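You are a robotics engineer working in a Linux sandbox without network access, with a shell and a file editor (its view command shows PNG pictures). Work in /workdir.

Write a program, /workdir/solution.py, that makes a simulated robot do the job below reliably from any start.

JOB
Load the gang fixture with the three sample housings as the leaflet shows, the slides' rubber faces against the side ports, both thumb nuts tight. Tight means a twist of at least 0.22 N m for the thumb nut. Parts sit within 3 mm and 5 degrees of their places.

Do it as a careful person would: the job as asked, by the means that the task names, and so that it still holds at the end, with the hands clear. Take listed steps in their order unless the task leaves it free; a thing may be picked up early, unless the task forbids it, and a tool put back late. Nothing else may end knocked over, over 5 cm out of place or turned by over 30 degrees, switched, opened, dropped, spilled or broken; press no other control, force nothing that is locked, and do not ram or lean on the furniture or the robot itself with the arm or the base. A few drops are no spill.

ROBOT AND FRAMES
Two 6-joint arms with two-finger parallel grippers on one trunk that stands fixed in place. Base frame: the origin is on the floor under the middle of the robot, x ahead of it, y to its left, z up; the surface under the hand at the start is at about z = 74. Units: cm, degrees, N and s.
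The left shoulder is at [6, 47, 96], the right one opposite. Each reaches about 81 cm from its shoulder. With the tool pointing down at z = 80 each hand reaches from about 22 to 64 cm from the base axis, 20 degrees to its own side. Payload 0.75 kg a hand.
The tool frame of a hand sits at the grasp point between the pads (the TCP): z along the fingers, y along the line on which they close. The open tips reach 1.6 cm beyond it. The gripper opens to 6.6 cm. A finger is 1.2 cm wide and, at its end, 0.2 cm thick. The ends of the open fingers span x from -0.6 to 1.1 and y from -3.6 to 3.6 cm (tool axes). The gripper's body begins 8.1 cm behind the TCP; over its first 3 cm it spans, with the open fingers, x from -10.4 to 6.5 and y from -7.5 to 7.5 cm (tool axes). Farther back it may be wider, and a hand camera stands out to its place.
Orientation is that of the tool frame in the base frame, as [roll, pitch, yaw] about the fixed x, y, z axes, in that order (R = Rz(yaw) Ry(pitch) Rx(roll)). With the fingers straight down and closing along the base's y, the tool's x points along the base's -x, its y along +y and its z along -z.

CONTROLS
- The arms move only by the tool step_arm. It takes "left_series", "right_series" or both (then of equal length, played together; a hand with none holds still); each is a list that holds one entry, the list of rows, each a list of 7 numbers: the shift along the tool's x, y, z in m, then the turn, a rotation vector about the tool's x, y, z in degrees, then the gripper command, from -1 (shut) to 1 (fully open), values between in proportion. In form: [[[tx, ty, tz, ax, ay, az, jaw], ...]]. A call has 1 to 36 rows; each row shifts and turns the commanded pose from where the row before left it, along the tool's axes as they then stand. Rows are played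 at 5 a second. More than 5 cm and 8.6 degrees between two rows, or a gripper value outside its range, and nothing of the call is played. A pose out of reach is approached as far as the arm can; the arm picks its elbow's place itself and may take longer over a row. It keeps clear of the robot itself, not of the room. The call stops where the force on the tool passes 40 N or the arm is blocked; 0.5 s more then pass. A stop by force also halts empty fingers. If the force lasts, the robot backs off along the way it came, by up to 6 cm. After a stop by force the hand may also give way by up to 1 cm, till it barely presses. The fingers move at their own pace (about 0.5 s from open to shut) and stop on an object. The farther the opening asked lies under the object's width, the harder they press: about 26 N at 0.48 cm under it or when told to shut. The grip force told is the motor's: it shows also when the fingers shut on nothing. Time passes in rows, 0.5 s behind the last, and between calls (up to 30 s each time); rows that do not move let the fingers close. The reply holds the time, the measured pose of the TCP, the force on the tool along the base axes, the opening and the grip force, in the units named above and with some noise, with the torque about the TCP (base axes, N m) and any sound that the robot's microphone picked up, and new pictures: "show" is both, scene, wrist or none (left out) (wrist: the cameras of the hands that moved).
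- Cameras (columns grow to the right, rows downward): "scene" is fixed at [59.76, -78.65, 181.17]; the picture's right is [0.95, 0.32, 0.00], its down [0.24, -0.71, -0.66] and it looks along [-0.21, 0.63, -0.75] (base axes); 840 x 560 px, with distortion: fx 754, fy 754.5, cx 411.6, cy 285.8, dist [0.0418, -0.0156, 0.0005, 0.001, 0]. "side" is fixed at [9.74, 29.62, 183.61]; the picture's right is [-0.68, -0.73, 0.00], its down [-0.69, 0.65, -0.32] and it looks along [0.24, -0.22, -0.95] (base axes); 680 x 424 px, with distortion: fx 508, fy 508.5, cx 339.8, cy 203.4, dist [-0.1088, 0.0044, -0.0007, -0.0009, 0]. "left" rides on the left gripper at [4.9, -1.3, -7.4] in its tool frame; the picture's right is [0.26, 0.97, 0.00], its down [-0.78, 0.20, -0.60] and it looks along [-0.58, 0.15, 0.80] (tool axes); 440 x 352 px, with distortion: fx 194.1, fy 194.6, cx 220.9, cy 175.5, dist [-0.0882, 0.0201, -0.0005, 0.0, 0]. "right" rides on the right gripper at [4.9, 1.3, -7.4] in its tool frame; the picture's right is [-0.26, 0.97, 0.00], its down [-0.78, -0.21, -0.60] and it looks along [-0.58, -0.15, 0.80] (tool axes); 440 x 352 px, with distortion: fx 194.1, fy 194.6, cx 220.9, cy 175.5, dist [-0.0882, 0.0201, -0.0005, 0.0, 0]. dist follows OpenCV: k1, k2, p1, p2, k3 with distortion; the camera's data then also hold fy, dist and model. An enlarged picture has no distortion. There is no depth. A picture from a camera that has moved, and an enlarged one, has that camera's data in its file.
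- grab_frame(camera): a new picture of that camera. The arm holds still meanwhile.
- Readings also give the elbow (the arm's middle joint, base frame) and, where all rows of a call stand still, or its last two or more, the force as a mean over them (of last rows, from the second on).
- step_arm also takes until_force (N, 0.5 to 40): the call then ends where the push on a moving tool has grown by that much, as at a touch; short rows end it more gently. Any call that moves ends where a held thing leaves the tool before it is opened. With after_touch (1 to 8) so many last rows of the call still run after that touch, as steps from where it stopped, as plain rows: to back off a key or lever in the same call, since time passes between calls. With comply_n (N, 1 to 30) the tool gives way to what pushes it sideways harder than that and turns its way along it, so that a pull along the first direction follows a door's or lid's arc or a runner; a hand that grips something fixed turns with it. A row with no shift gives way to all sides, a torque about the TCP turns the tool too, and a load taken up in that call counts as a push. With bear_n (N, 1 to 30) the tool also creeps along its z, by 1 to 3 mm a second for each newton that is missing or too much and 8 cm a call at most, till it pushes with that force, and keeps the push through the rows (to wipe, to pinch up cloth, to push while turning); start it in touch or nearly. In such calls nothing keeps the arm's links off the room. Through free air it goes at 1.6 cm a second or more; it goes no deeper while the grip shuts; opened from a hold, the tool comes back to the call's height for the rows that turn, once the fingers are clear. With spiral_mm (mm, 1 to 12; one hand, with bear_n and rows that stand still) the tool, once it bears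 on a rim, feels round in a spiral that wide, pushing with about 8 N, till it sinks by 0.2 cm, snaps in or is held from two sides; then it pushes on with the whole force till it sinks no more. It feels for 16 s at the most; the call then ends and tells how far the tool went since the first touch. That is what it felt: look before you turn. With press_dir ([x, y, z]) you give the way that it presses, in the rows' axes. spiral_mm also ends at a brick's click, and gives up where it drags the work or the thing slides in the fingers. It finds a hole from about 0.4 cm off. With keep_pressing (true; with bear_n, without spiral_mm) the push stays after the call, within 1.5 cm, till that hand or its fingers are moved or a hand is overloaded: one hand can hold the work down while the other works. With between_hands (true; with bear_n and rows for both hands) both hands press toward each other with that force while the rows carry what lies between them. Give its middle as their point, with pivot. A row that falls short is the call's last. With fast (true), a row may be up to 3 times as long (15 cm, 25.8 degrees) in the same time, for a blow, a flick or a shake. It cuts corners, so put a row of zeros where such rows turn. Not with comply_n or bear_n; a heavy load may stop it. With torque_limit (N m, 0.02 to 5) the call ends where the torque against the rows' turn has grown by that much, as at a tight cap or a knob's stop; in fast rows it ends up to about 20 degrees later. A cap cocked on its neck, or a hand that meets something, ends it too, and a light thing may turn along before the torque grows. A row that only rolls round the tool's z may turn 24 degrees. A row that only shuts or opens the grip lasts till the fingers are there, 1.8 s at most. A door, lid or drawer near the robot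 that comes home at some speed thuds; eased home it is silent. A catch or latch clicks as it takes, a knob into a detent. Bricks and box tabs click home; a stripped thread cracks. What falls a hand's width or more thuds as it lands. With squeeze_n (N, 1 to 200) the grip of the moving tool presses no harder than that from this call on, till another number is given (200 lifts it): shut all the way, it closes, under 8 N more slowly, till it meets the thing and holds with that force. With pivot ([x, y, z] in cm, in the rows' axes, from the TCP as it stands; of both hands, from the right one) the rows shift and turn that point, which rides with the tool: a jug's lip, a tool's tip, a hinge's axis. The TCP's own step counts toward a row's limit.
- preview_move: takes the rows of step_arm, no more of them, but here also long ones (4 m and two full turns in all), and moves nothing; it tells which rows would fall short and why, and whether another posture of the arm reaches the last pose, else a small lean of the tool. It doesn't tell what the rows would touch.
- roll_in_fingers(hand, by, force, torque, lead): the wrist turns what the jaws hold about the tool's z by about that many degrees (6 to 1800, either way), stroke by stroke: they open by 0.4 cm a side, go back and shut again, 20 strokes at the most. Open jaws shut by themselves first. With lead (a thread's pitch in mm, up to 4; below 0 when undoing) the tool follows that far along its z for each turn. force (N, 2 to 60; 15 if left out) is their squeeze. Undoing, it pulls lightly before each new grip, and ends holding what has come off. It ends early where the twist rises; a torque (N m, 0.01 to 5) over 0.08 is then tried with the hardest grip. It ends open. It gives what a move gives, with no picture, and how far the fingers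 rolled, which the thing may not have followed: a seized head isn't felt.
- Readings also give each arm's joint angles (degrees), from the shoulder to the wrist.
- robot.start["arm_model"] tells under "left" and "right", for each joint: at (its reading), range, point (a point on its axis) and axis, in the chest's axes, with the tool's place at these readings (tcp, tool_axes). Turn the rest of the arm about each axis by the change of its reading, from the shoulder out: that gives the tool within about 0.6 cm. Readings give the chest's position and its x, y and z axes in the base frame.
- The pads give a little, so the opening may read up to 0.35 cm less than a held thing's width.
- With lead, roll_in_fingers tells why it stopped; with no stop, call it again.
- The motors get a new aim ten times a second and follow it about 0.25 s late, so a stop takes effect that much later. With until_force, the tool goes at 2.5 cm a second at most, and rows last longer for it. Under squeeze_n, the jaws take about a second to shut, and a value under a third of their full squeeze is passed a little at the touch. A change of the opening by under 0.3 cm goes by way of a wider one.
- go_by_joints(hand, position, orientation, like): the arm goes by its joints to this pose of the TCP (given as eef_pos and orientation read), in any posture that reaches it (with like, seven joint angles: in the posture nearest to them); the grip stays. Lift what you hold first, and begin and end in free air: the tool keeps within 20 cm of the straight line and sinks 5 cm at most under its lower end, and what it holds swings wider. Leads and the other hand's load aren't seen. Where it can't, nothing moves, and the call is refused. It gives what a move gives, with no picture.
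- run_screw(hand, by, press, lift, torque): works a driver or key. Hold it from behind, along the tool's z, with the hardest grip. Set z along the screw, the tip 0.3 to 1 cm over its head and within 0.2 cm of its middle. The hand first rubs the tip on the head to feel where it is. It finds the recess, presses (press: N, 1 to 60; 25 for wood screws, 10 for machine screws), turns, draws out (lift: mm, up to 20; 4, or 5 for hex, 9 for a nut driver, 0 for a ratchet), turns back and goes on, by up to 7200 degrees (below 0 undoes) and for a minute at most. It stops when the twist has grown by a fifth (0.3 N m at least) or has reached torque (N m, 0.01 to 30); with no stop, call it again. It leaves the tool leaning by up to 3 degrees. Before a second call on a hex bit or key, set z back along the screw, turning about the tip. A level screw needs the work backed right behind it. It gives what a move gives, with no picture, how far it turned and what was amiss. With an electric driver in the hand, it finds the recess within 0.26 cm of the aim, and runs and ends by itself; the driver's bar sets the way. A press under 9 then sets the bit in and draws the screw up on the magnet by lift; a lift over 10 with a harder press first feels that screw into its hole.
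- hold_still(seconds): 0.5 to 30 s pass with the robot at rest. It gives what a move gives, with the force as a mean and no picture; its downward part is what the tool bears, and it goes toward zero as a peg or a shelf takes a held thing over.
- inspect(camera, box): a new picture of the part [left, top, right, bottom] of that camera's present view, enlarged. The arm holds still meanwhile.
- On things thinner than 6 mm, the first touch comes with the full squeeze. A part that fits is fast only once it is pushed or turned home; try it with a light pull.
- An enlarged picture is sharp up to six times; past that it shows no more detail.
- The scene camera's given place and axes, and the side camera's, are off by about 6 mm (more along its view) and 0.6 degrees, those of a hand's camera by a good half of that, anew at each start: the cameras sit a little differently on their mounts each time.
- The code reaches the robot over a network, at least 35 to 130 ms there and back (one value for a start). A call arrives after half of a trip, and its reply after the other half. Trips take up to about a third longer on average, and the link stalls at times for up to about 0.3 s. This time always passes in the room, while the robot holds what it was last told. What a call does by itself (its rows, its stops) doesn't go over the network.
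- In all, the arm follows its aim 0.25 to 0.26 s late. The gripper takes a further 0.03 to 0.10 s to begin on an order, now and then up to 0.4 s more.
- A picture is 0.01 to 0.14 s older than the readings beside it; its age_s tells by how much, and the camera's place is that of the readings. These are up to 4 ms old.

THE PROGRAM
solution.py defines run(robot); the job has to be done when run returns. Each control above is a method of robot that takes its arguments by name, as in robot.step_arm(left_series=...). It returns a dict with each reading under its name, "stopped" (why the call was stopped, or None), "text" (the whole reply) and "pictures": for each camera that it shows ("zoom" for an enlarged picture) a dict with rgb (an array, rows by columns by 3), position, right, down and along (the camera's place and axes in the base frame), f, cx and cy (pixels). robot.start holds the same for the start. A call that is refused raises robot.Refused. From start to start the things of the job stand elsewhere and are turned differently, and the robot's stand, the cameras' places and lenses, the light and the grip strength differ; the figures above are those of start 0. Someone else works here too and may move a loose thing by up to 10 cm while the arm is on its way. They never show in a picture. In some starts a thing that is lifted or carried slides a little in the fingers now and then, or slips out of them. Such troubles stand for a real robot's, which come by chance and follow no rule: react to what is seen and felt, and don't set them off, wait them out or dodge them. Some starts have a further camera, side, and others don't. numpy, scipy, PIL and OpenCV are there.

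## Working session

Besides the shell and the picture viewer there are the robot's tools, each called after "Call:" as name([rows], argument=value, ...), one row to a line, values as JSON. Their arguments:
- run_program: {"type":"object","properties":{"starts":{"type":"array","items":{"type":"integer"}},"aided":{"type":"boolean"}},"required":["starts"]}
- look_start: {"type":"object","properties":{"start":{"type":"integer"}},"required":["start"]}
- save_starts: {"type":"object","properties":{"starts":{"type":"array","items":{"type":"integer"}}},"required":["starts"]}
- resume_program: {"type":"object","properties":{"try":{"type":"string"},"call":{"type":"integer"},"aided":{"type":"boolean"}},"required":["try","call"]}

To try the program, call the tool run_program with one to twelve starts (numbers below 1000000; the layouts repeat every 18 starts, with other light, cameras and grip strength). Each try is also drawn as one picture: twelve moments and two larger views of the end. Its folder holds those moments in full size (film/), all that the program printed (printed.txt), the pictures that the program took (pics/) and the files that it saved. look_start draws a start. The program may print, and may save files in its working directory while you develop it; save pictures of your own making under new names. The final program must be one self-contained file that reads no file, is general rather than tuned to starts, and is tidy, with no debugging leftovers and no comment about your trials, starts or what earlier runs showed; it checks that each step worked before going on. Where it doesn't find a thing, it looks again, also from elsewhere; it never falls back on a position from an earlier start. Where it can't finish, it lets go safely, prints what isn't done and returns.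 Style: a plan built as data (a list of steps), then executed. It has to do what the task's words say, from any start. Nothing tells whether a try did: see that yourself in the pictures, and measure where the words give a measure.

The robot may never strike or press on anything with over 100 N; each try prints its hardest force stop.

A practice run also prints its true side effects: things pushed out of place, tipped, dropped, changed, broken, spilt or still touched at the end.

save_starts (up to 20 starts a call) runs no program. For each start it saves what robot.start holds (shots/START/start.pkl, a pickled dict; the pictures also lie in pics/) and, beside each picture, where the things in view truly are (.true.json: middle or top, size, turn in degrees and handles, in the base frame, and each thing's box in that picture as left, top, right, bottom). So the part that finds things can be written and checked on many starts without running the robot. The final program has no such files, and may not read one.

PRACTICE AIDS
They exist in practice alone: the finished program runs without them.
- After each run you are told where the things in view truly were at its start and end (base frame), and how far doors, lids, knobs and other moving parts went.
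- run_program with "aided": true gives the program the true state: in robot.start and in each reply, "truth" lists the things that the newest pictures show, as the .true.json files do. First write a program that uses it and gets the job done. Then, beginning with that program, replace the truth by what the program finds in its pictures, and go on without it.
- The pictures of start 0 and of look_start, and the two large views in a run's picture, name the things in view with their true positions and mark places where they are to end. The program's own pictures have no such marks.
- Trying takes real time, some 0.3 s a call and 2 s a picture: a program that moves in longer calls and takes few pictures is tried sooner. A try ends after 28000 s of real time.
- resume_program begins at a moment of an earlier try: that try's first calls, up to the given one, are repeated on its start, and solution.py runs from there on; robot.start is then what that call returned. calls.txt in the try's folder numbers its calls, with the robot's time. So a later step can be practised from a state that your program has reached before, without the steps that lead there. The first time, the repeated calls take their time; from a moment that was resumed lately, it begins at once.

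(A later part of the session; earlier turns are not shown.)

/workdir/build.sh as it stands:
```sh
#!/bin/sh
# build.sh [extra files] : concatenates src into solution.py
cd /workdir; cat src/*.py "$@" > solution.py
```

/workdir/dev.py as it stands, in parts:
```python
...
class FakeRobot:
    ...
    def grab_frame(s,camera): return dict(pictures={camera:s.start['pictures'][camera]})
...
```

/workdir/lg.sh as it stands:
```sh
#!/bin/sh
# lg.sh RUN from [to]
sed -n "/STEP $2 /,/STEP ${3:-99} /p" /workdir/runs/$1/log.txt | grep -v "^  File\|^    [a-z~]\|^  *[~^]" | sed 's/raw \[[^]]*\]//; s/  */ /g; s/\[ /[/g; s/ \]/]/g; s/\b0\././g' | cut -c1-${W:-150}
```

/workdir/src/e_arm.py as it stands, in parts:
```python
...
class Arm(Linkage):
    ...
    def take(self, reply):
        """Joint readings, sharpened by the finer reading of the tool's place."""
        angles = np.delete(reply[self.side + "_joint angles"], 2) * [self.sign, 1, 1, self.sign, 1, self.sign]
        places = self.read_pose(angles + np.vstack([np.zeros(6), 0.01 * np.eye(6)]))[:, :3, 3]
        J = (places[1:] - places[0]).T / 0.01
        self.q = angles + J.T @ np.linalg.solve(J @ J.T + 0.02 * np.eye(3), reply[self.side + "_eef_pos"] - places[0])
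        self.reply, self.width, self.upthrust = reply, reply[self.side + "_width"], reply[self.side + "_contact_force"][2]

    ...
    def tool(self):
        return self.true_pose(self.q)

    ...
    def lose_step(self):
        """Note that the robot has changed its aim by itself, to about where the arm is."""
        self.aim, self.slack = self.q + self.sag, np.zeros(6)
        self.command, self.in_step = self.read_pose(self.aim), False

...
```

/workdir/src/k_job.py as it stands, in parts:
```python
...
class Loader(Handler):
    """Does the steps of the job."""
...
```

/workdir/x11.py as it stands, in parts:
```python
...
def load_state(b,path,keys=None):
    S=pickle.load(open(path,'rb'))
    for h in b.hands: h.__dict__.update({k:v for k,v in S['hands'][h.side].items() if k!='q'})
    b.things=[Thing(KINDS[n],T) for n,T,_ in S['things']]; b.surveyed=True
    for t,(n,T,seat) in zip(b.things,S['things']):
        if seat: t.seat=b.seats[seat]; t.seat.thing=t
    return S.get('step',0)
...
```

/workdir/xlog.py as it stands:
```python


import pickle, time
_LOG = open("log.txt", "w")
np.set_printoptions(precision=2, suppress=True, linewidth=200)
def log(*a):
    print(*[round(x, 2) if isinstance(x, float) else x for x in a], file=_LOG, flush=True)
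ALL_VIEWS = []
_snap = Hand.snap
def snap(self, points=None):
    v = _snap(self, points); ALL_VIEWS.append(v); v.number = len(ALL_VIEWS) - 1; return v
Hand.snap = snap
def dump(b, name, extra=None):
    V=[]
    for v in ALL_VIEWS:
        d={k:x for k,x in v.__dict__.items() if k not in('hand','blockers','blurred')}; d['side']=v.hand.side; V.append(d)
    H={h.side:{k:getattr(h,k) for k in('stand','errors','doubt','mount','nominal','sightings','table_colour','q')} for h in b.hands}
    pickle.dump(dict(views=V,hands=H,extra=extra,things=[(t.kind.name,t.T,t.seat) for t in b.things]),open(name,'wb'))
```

```bash
cd /workdir && ./lg.sh 026_start0 15; grep -A22 "roll \[" runs/026_start0/log.txt | grep -v "^left\|^right_[jeo]\|^chest" | cut -c1-400 | head -50
```

```text
STEP 15 load middle nipple t 521.9 cpu 1.57
 carry right nipple [17.61 -23.42 .] to middle nipple [-.97 . 9.93] tilt 35 w 2.2 cost 4.57 t 521.9
 look 0 nipple 0 [.09 -.03 .01 .02 .01 -.] .87 236 .11
 line up [.07 -.05 .07]
 width 2.07 2.2 [.05 -.01 .08]
 look 1 nipple 0 [.05 -.03 . .06 .14 -.15] .75 150 .57
 look 2 sleeve 0 [-.03 -.08 .05 .01 -.01 -.] .87 151 .55
 line up [-.01 .04 .14]
 insert .9 [-. .11 -.38] [3.5, 3.3, 2.3]
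 insert .9 [-.04 .01 -.06] [-7.4, -10.8, 3.6]
 look 3 sleeve 0 [-.06 -.04 -.01 . -.01 .] .85 99 .25
 look 3 nipple 0 [-.03 -.01 .07 .09 -.01 -.] .85 105 .28
 put off .08 .09
 TRUTH nipple centre [-1.07 .13 11.77] believed [-.97 . 11.78] foot 10.0 yaw -169.0 tilt 0
STEP 16 load right nipple t 553.9 cpu 3.62
 carry right nipple [-12.49 -40.14 .] to right nipple [-.97 -9. 9.93] tilt 20 w 2.2 cost 2.08 t 553.9
 look 4 nipple 0 [.01 .13 .02 .01 -.02 -.] .89 247 .25
 line up [-.06 -.08 .03]
 width 2.07 2.2 [-.1 -.09 .05]
 look 5 nipple 0 [-.01 -.13 .01 -.03 -.03 .05] .84 172 1.09
 look 6 sleeve 0 [.06 .04 .04 .01 -.01 -.] .9 109 .41
 line up [-.16 .04 -.12]
 line up [. .06 .08]
 insert .9 [-.02 .07 -.73] [-2.6, -4.3, .7]
 insert .9 [-.04 .12 -.02] [4.8, 6.2, 9.5]
 look 7 sleeve 0 [.05 -.03 -.01 .02 -.02 -.] .95 73 .2
 look 7 nipple 0 [-.04 -.05 .11 .1 -.11 -.] .82 90 .72
 put off .13 .15
 TRUTH nipple centre [-.97 -8.87 11.77] believed [-.97 -9. 11.78] foot 10.0 yaw -171.0 tilt 0
STEP 17 load bar t 583.5 cpu 4.9
 carry left bar [-19.12 6.53 .] to bar [-1.03 . 12.43] tilt 0 w 3.0 cost .38 t 529.2
 look 8 bar 0 [.01 -.21 -.05 -.1 .02 .21] 1.0 241 .83
 line up [.11 -.23 -.01]
 line up [-.05 .08 -.07]
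 width 2.99 3.0 [-.08 .13 -.07]
 look 9 bar 0 [.03 .06 .03 -.07 . .29] .99 267 .5
 look 10 fixture 0 [-.02 -.01 .03 . -.01 .01] .74 406 .1
 line up [-.05 .05 -.07 -.07 .05 .11]
 insert .9 [-.03 -.03 -1.6] [.7, -.7, -.8]
 insert .9 [-.04 -.05 -1.03] [.8, -.8, -.9]
 insert .9 [-.01 -.04 -.37] [3.1, -3.0, -.5]
 insert .9 [-.05 -.05 -.11] [1.6, -1.9, 8.6]
 look 11 fixture 0 [-.02 .01 .03 .03 -.02 .01] .74 478 .15
 look 11 bar 0 [-.02 .04 .12 -.09 .21 -.] 1.0 273 .82
 put off .13 .23
 TRUTH bar centre [-.97 .23 13.17] believed [-1.03 . 13.03] foot 12.6 yaw 90.0 tilt 0
STEP 18 load right nut t 619.6 cpu 6.77
 carry left nut [-13.15 23.88 .] to None [-20.5 -11.5 .] tilt 0 w 3.28 cost 9.41 t 619.6
 look 12 nut 0 [.04 -.04 -.08 . .01 .] .75 229 .44
 line up [-.03 -.07 -.03]
 width 3.3 3.28 [.01 -.05 .01]
 look 13 nut 0 [.03 .01 .07 . -.04 .] .79 217 .34
 line up [-.18 .11 -.09]
 set down [-.07 -. -.01]
 look 14 nut 0 [.09 -.08 -.08 -. -. -.] .76 229 .61
 TRUTH nut centre [-20.37 -11.47 .87] believed [-20.41 -11.58 .82] foot .0 yaw -16.0 tilt 0
 carry right nut [-20.41 -11.58 -.08] to right nut [-1.03 -15.5 14.48] tilt 1 w 3.28 cost 2.77 t 589.0
 look 15 nut 0 [.02 -.03 -.03 .01 -. .] .74 220 .09
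 line up [.08 .09 .11]
 width 3.29 3.28 [.02 .04 .13]
 look 16 nut 0 [.05 -.03 .02 -. -.02 -.] .75 215 .52
 look 17 fixture 0 [.03 -.1 .06 .03 -. .02] .87 272 .82
 line up [-.15 .06 .24]
 line up [.05 -.05 -.06]
 insert .9 [-.06 .07 .11] [12.8, 12.1, 2.3]
 TRUTH nut centre [-.97 -15.37 15.37] believed [-1.28 -16.09 19.09] foot 14.5 yaw -33.0 tilt 0
 roll [-1.38 -16.01 20.67] t: 715.1
left_eef_pos: [41.57, 37.63, 105.48]
left_orientation: [-179.4, 1.2, -179.9]
left_contact_force: [-.1, -.3, 1.2]
left_ft_torque: [.02, .04, -.03]
left_width: 4.29
left_grip_force: .1
left_joint angles: [14.6, .7, .0, 90.2, .2, 87.8, 14.7]
left_elbow: [11.87, 45.41, 125.89]
right_eef_pos: [45.66, -4.8, 94.56]
right_orientation: [179.6, -2.0, 56.2]
right_contact_force: [-6.8, -7.2, -3.1]
right_ft_torque: [.04, -.08, .07]
right_width: 6.59
right_grip_force: .0
right_joint angles: [46.8, 53.8, .0, 25.5, .0, 98.7, 170.6]
right_elbow: [24.98, -26.91, 108.88]
chest position: [-.02, -.02, 96.01]
chest axes: [[1.0, .0, .0], [.0, 1.0, .0], [.0, .0, 1.0]]
stopped: the force on the tool changed by as much as was asked; the commanded pose is now the measured one
fingers rolled: 131.0
strokes: 3
STEP 19 load left nut t 718.1 cpu 14.07
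 carry left nut [-13.1 34.87 .] to left nut [-1.03 15.5 14.48] tilt 0 w 3.28 cost .64 t 653.3
 look 18 nut 0 [.08 . -.12 -.01 . -.] .7 215 1.05
 line up [.08 .05 -.02]
 width .0 3.28 [.02 -.02 .]
 TRUTH nut centre [-6.97 42.63 .87] believed [-13.02 34.87 .78] foot .0 yaw 164.0 tilt 0
Traceback (most recent call last):
<run_path>.Lost: a nut was missed

      roll [ -1.38 -16.01  20.67] t: 715.1
right_contact_force: [-6.8, -7.2, -3.1]
right_ft_torque: [0.04, -0.08, 0.07]
right_width: 6.59
right_grip_force: 0.0
stopped: the force on the tool changed by as much as was asked; the commanded pose is now the measured one
fingers rolled: 131.0
strokes: 3
STEP 19 load left nut t 718.1 cpu 14.07
```

View /workdir/runs/026_start0/film.png

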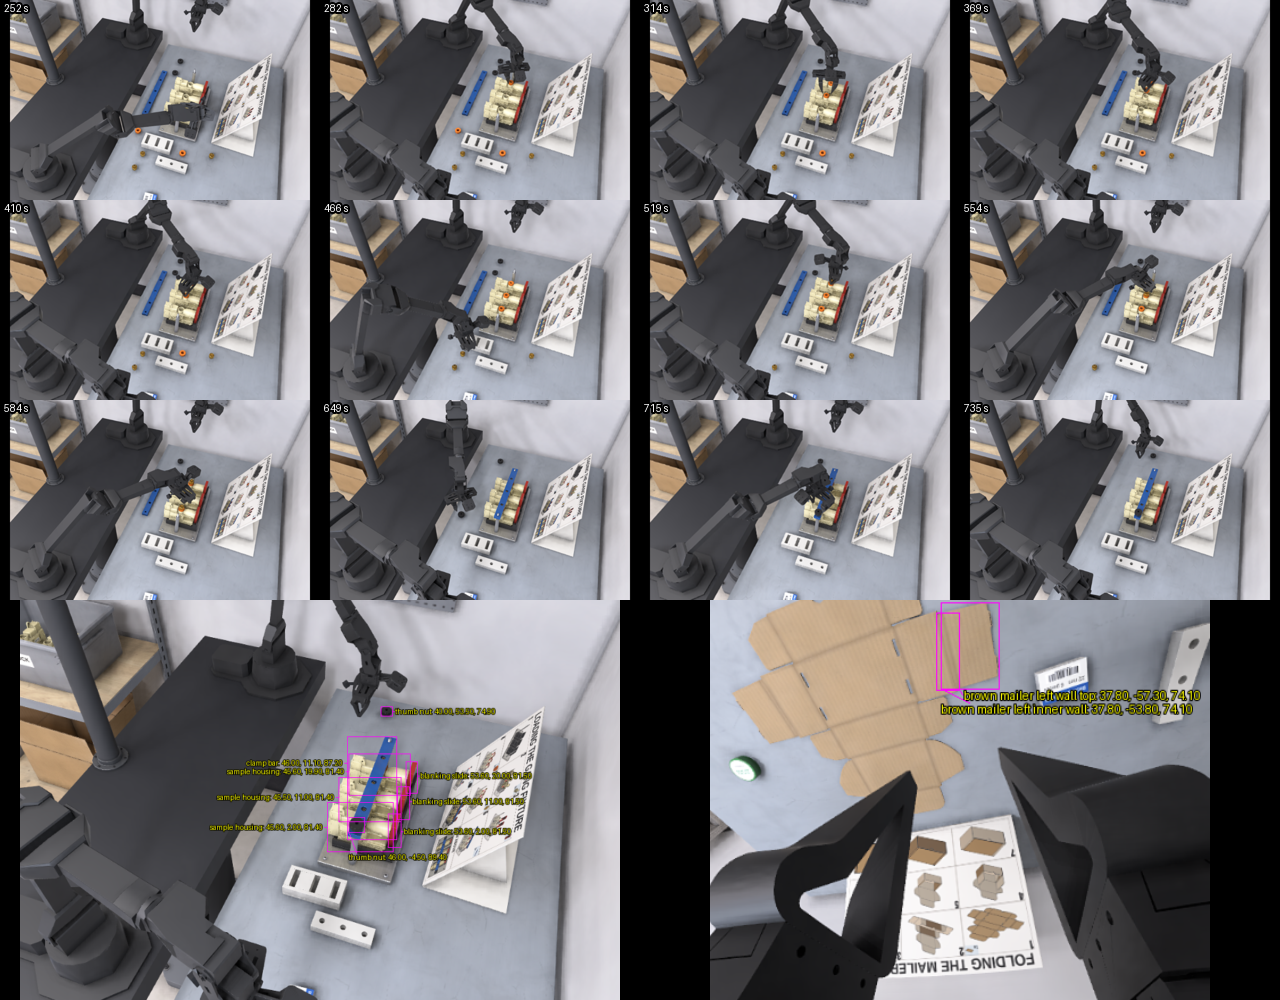

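```bash
cd /workdir && grep -n -B4 -A2 roll runs/026_start0/calls.txt; cat > x13.py <<'E'
def brief(b,h,tag):
    r=h.reply; tr=b.robot.grab_frame(camera='scene').get('truth') or []
    n=[x for x in tr if x['name']=='thumb nut' and x['centre'][2]>80]
    log(tag,'t',r['t'],'tcp',h.tool[:3,3],'q',h.q,'F',r[h.side+'_contact_force'],'M',r[h.side+'_ft_torque'],'w',h.width,r[h.side+'_grip_force'],'|',r['stopped'],'|',[(x['centre'],x['yaw'],x['tilt']) for x in n],r['text'].split('0, 1.0]]')[-1].replace('\n',' ')[:200])
def run(robot):
    b=Loader(robot); load_state(b,'/workdir/runs/026_start0/step18.pkl'); h=b.hands[1]; h.take(robot.start); h.lose_step(); h.opening=0
    brief(b,h,'start')
    for k in range(5):
        h.take(robot.roll_in_fingers(hand=h.side,by=[60,120,360,720,1800][k],lead=1.25,torque=0.3)); brief(b,h,'roll')
        if h.reply['stopped']: break
E
./build.sh xlog.py x11.py x13.py
```

```text
503-503 672.1 s step_arm
504-504 673.5 s step_arm
505-505 674.9 s step_arm
506-506 675.0 s grab_frame
507:507 715.1 s roll_in_fingers
508-508 716.7 s step_arm
509-509 718.1 s step_arm
```

```bash
cd /workdir && wc -l src/*.py && cat x13.py && cat build.sh resume.sh lg.sh && cat x11.py xlog.py
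```

```text
  118 src/a_geom.py
  315 src/b_fit.py
  222 src/c_models.py
  117 src/d_find.py
  204 src/e_arm.py
   70 src/f_hand.py
   92 src/g_plan.py
  163 src/h_bench.py
   86 src/i_moves.py
  191 src/j_skills.py
   88 src/k_job.py
 1666 total
def brief(b,h,tag):
    r=h.reply; tr=b.robot.grab_frame(camera='scene').get('truth') or []
    n=[x for x in tr if x['name']=='thumb nut' and x['centre'][2]>80]
    log(tag,'t',r['t'],'tcp',h.tool[:3,3],'q',h.q,'F',r[h.side+'_contact_force'],'M',r[h.side+'_ft_torque'],'w',h.width,r[h.side+'_grip_force'],'|',r['stopped'],'|',[(x['centre'],x['yaw'],x['tilt']) for x in n],r['text'].split('0, 1.0]]')[-1].replace('\n',' ')[:200])
def run(robot):
    b=Loader(robot); load_state(b,'/workdir/runs/026_start0/step18.pkl'); h=b.hands[1]; h.take(robot.start); h.lose_step(); h.opening=0
    brief(b,h,'start')
    for k in range(5):
        h.take(robot.roll_in_fingers(hand=h.side,by=[60,120,360,720,1800][k],lead=1.25,torque=0.3)); brief(b,h,'roll')
        if h.reply['stopped']: break
#!/bin/sh
# build.sh [extra files] : concatenates src into solution.py
cd /workdir; cat src/*.py "$@" > solution.py
#!/bin/sh
# resume.sh RUN STEP [LAST] [extra files]: builds a solution that goes on from that step, prints the call
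cd /workdir; R=$1; S=$2; L=${3:-99}; shift; shift; shift
./build.sh xlog.py x11.py "$@"; echo "RESUME='/workdir/runs/$R/step$S.pkl'; LAST=$L" >> solution.py
python3 - $R $S <<'P'
import sys,re
R,S=sys.argv[1:]
t=float(re.search(rf'STEP {S} .* t ([\d.]+) cpu',open(f'/workdir/runs/{R}/log.txt').read()).group(1))
L=[l.split() for l in open(f'/workdir/runs/{R}/calls.txt')]
k=[l for l in L if float(l[1])<=t+.051 and l[3]=='step_arm'][-1]; print('call',k)
P
#!/bin/sh
# lg.sh RUN from [to]
sed -n "/STEP $2 /,/STEP ${3:-99} /p" /workdir/runs/$1/log.txt | grep -v "^  File\|^    [a-z~]\|^  *[~^]" | sed 's/raw \[[^]]*\]//; s/  */ /g; s/\[ /[/g; s/ \]/]/g; s/\b0\././g' | cut -c1-${W:-150}
import os, re, glob, traceback
KINDS={k.name:k for k in list(globals().values()) if isinstance(k,Kind)}
TRUE_NAMES={'sample housing':'housing','blanking slide':'slide','clamp bar':'bar','sealing sleeve':'sleeve','test nipple':'nipple','thumb nut':'nut'}
def save_state(b,name,step):
    H={h.side:{k:getattr(h,k) for k in('stand','errors','doubt','mount','nominal','sightings','table_colour','sag','slack','aim','command','in_step','opening')} for h in b.hands}
    pickle.dump(dict(hands=H,step=step,views=[],extra=None,t=b.hands[0].reply['t'],things=[(t.kind.name,t.T,t.seat and t.seat.name) for t in b.things]),open(name,'wb'))
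def load_state(b,path,keys=None):
    S=pickle.load(open(path,'rb'))
    for h in b.hands: h.__dict__.update({k:v for k,v in S['hands'][h.side].items() if k!='q'})
    b.things=[Thing(KINDS[n],T) for n,T,_ in S['things']]; b.surveyed=True
    for t,(n,T,seat) in zip(b.things,S['things']):
        if seat: t.seat=b.seats[seat]; t.seat.thing=t
    return S.get('step',0)
def true_near(b,thing):
    tr=b.robot.grab_frame(camera='scene').get('truth')
    if not tr: return
    F=[x for x in tr if 'fixture' in x['name']]
    if F: b.true_origin=np.r_[F[0]['centre'][:2],74]
    O=getattr(b,'true_origin',-b.hands[0].base()[:3,3])
    L=[x for x in tr if TRUE_NAMES.get(x['name'])==thing.kind.name]
    if L:
        x=min(L,key=lambda x:norm(x['centre']-O-thing.middle))
        log('      TRUTH',thing.kind.name,'centre',np.array(x['centre'])-O,'believed',thing.middle,'foot',round(x['foot_top_z'][0]-74,2),'yaw',x['yaw'],'tilt',x['tilt'])
_move=Loader.move
def move(self,carry):
    try: _move(self,carry)
    finally: true_near(self,carry.thing)
Loader.move=move
_dump=dump
def run(robot):
    start=int(re.search(r'start(\d+)',os.getcwd()).group(1)) if 'start' in os.getcwd() else None
    log(os.getcwd())
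    b=Loader(robot); first=0
    try:
        old=sorted(glob.glob(f'/workdir/runs/*_start{start}/surveyed.pkl'))+sorted(glob.glob(f'/workdir/runs/017_start{start}/state.pkl'))
        if RESUME: first=load_state(b,RESUME)
        elif old: load_state(b,old[0])
        else:
            for hand in b.hands: b.calibrate(hand)
            b.survey(); save_state(b,'surveyed.pkl',0)
        for k,(step,*a) in enumerate(PLAN):
            if k<first or k>=LAST: continue
            log('STEP',k,step,*[getattr(x,'name',x) for x in a],'t',max(h.reply['t'] for h in b.hands),'cpu',time.process_time())
            save_state(b,f'step{k}.pkl',k)
            getattr(b,step)(*a)
    except Exception:
        log(traceback.format_exc()); print(traceback.format_exc()[-300:])
    finally:
        for t in b.things: t.seat=None
        _dump(b,'state.pkl')
RESUME=None; LAST=99


import pickle, time
_LOG = open("log.txt", "w")
np.set_printoptions(precision=2, suppress=True, linewidth=200)
def log(*a):
    print(*[round(x, 2) if isinstance(x, float) else x for x in a], file=_LOG, flush=True)
ALL_VIEWS = []
_snap = Hand.snap
def snap(self, points=None):
    v = _snap(self, points); ALL_VIEWS.append(v); v.number = len(ALL_VIEWS) - 1; return v
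Hand.snap = snap
def dump(b, name, extra=None):
    V=[]
    for v in ALL_VIEWS:
        d={k:x for k,x in v.__dict__.items() if k not in('hand','blockers','blurred')}; d['side']=v.hand.side; V.append(d)
    H={h.side:{k:getattr(h,k) for k in('stand','errors','doubt','mount','nominal','sightings','table_colour','q')} for h in b.hands}
    pickle.dump(dict(views=V,hands=H,extra=extra,things=[(t.kind.name,t.T,t.seat) for t in b.things]),open(name,'wb'))
```

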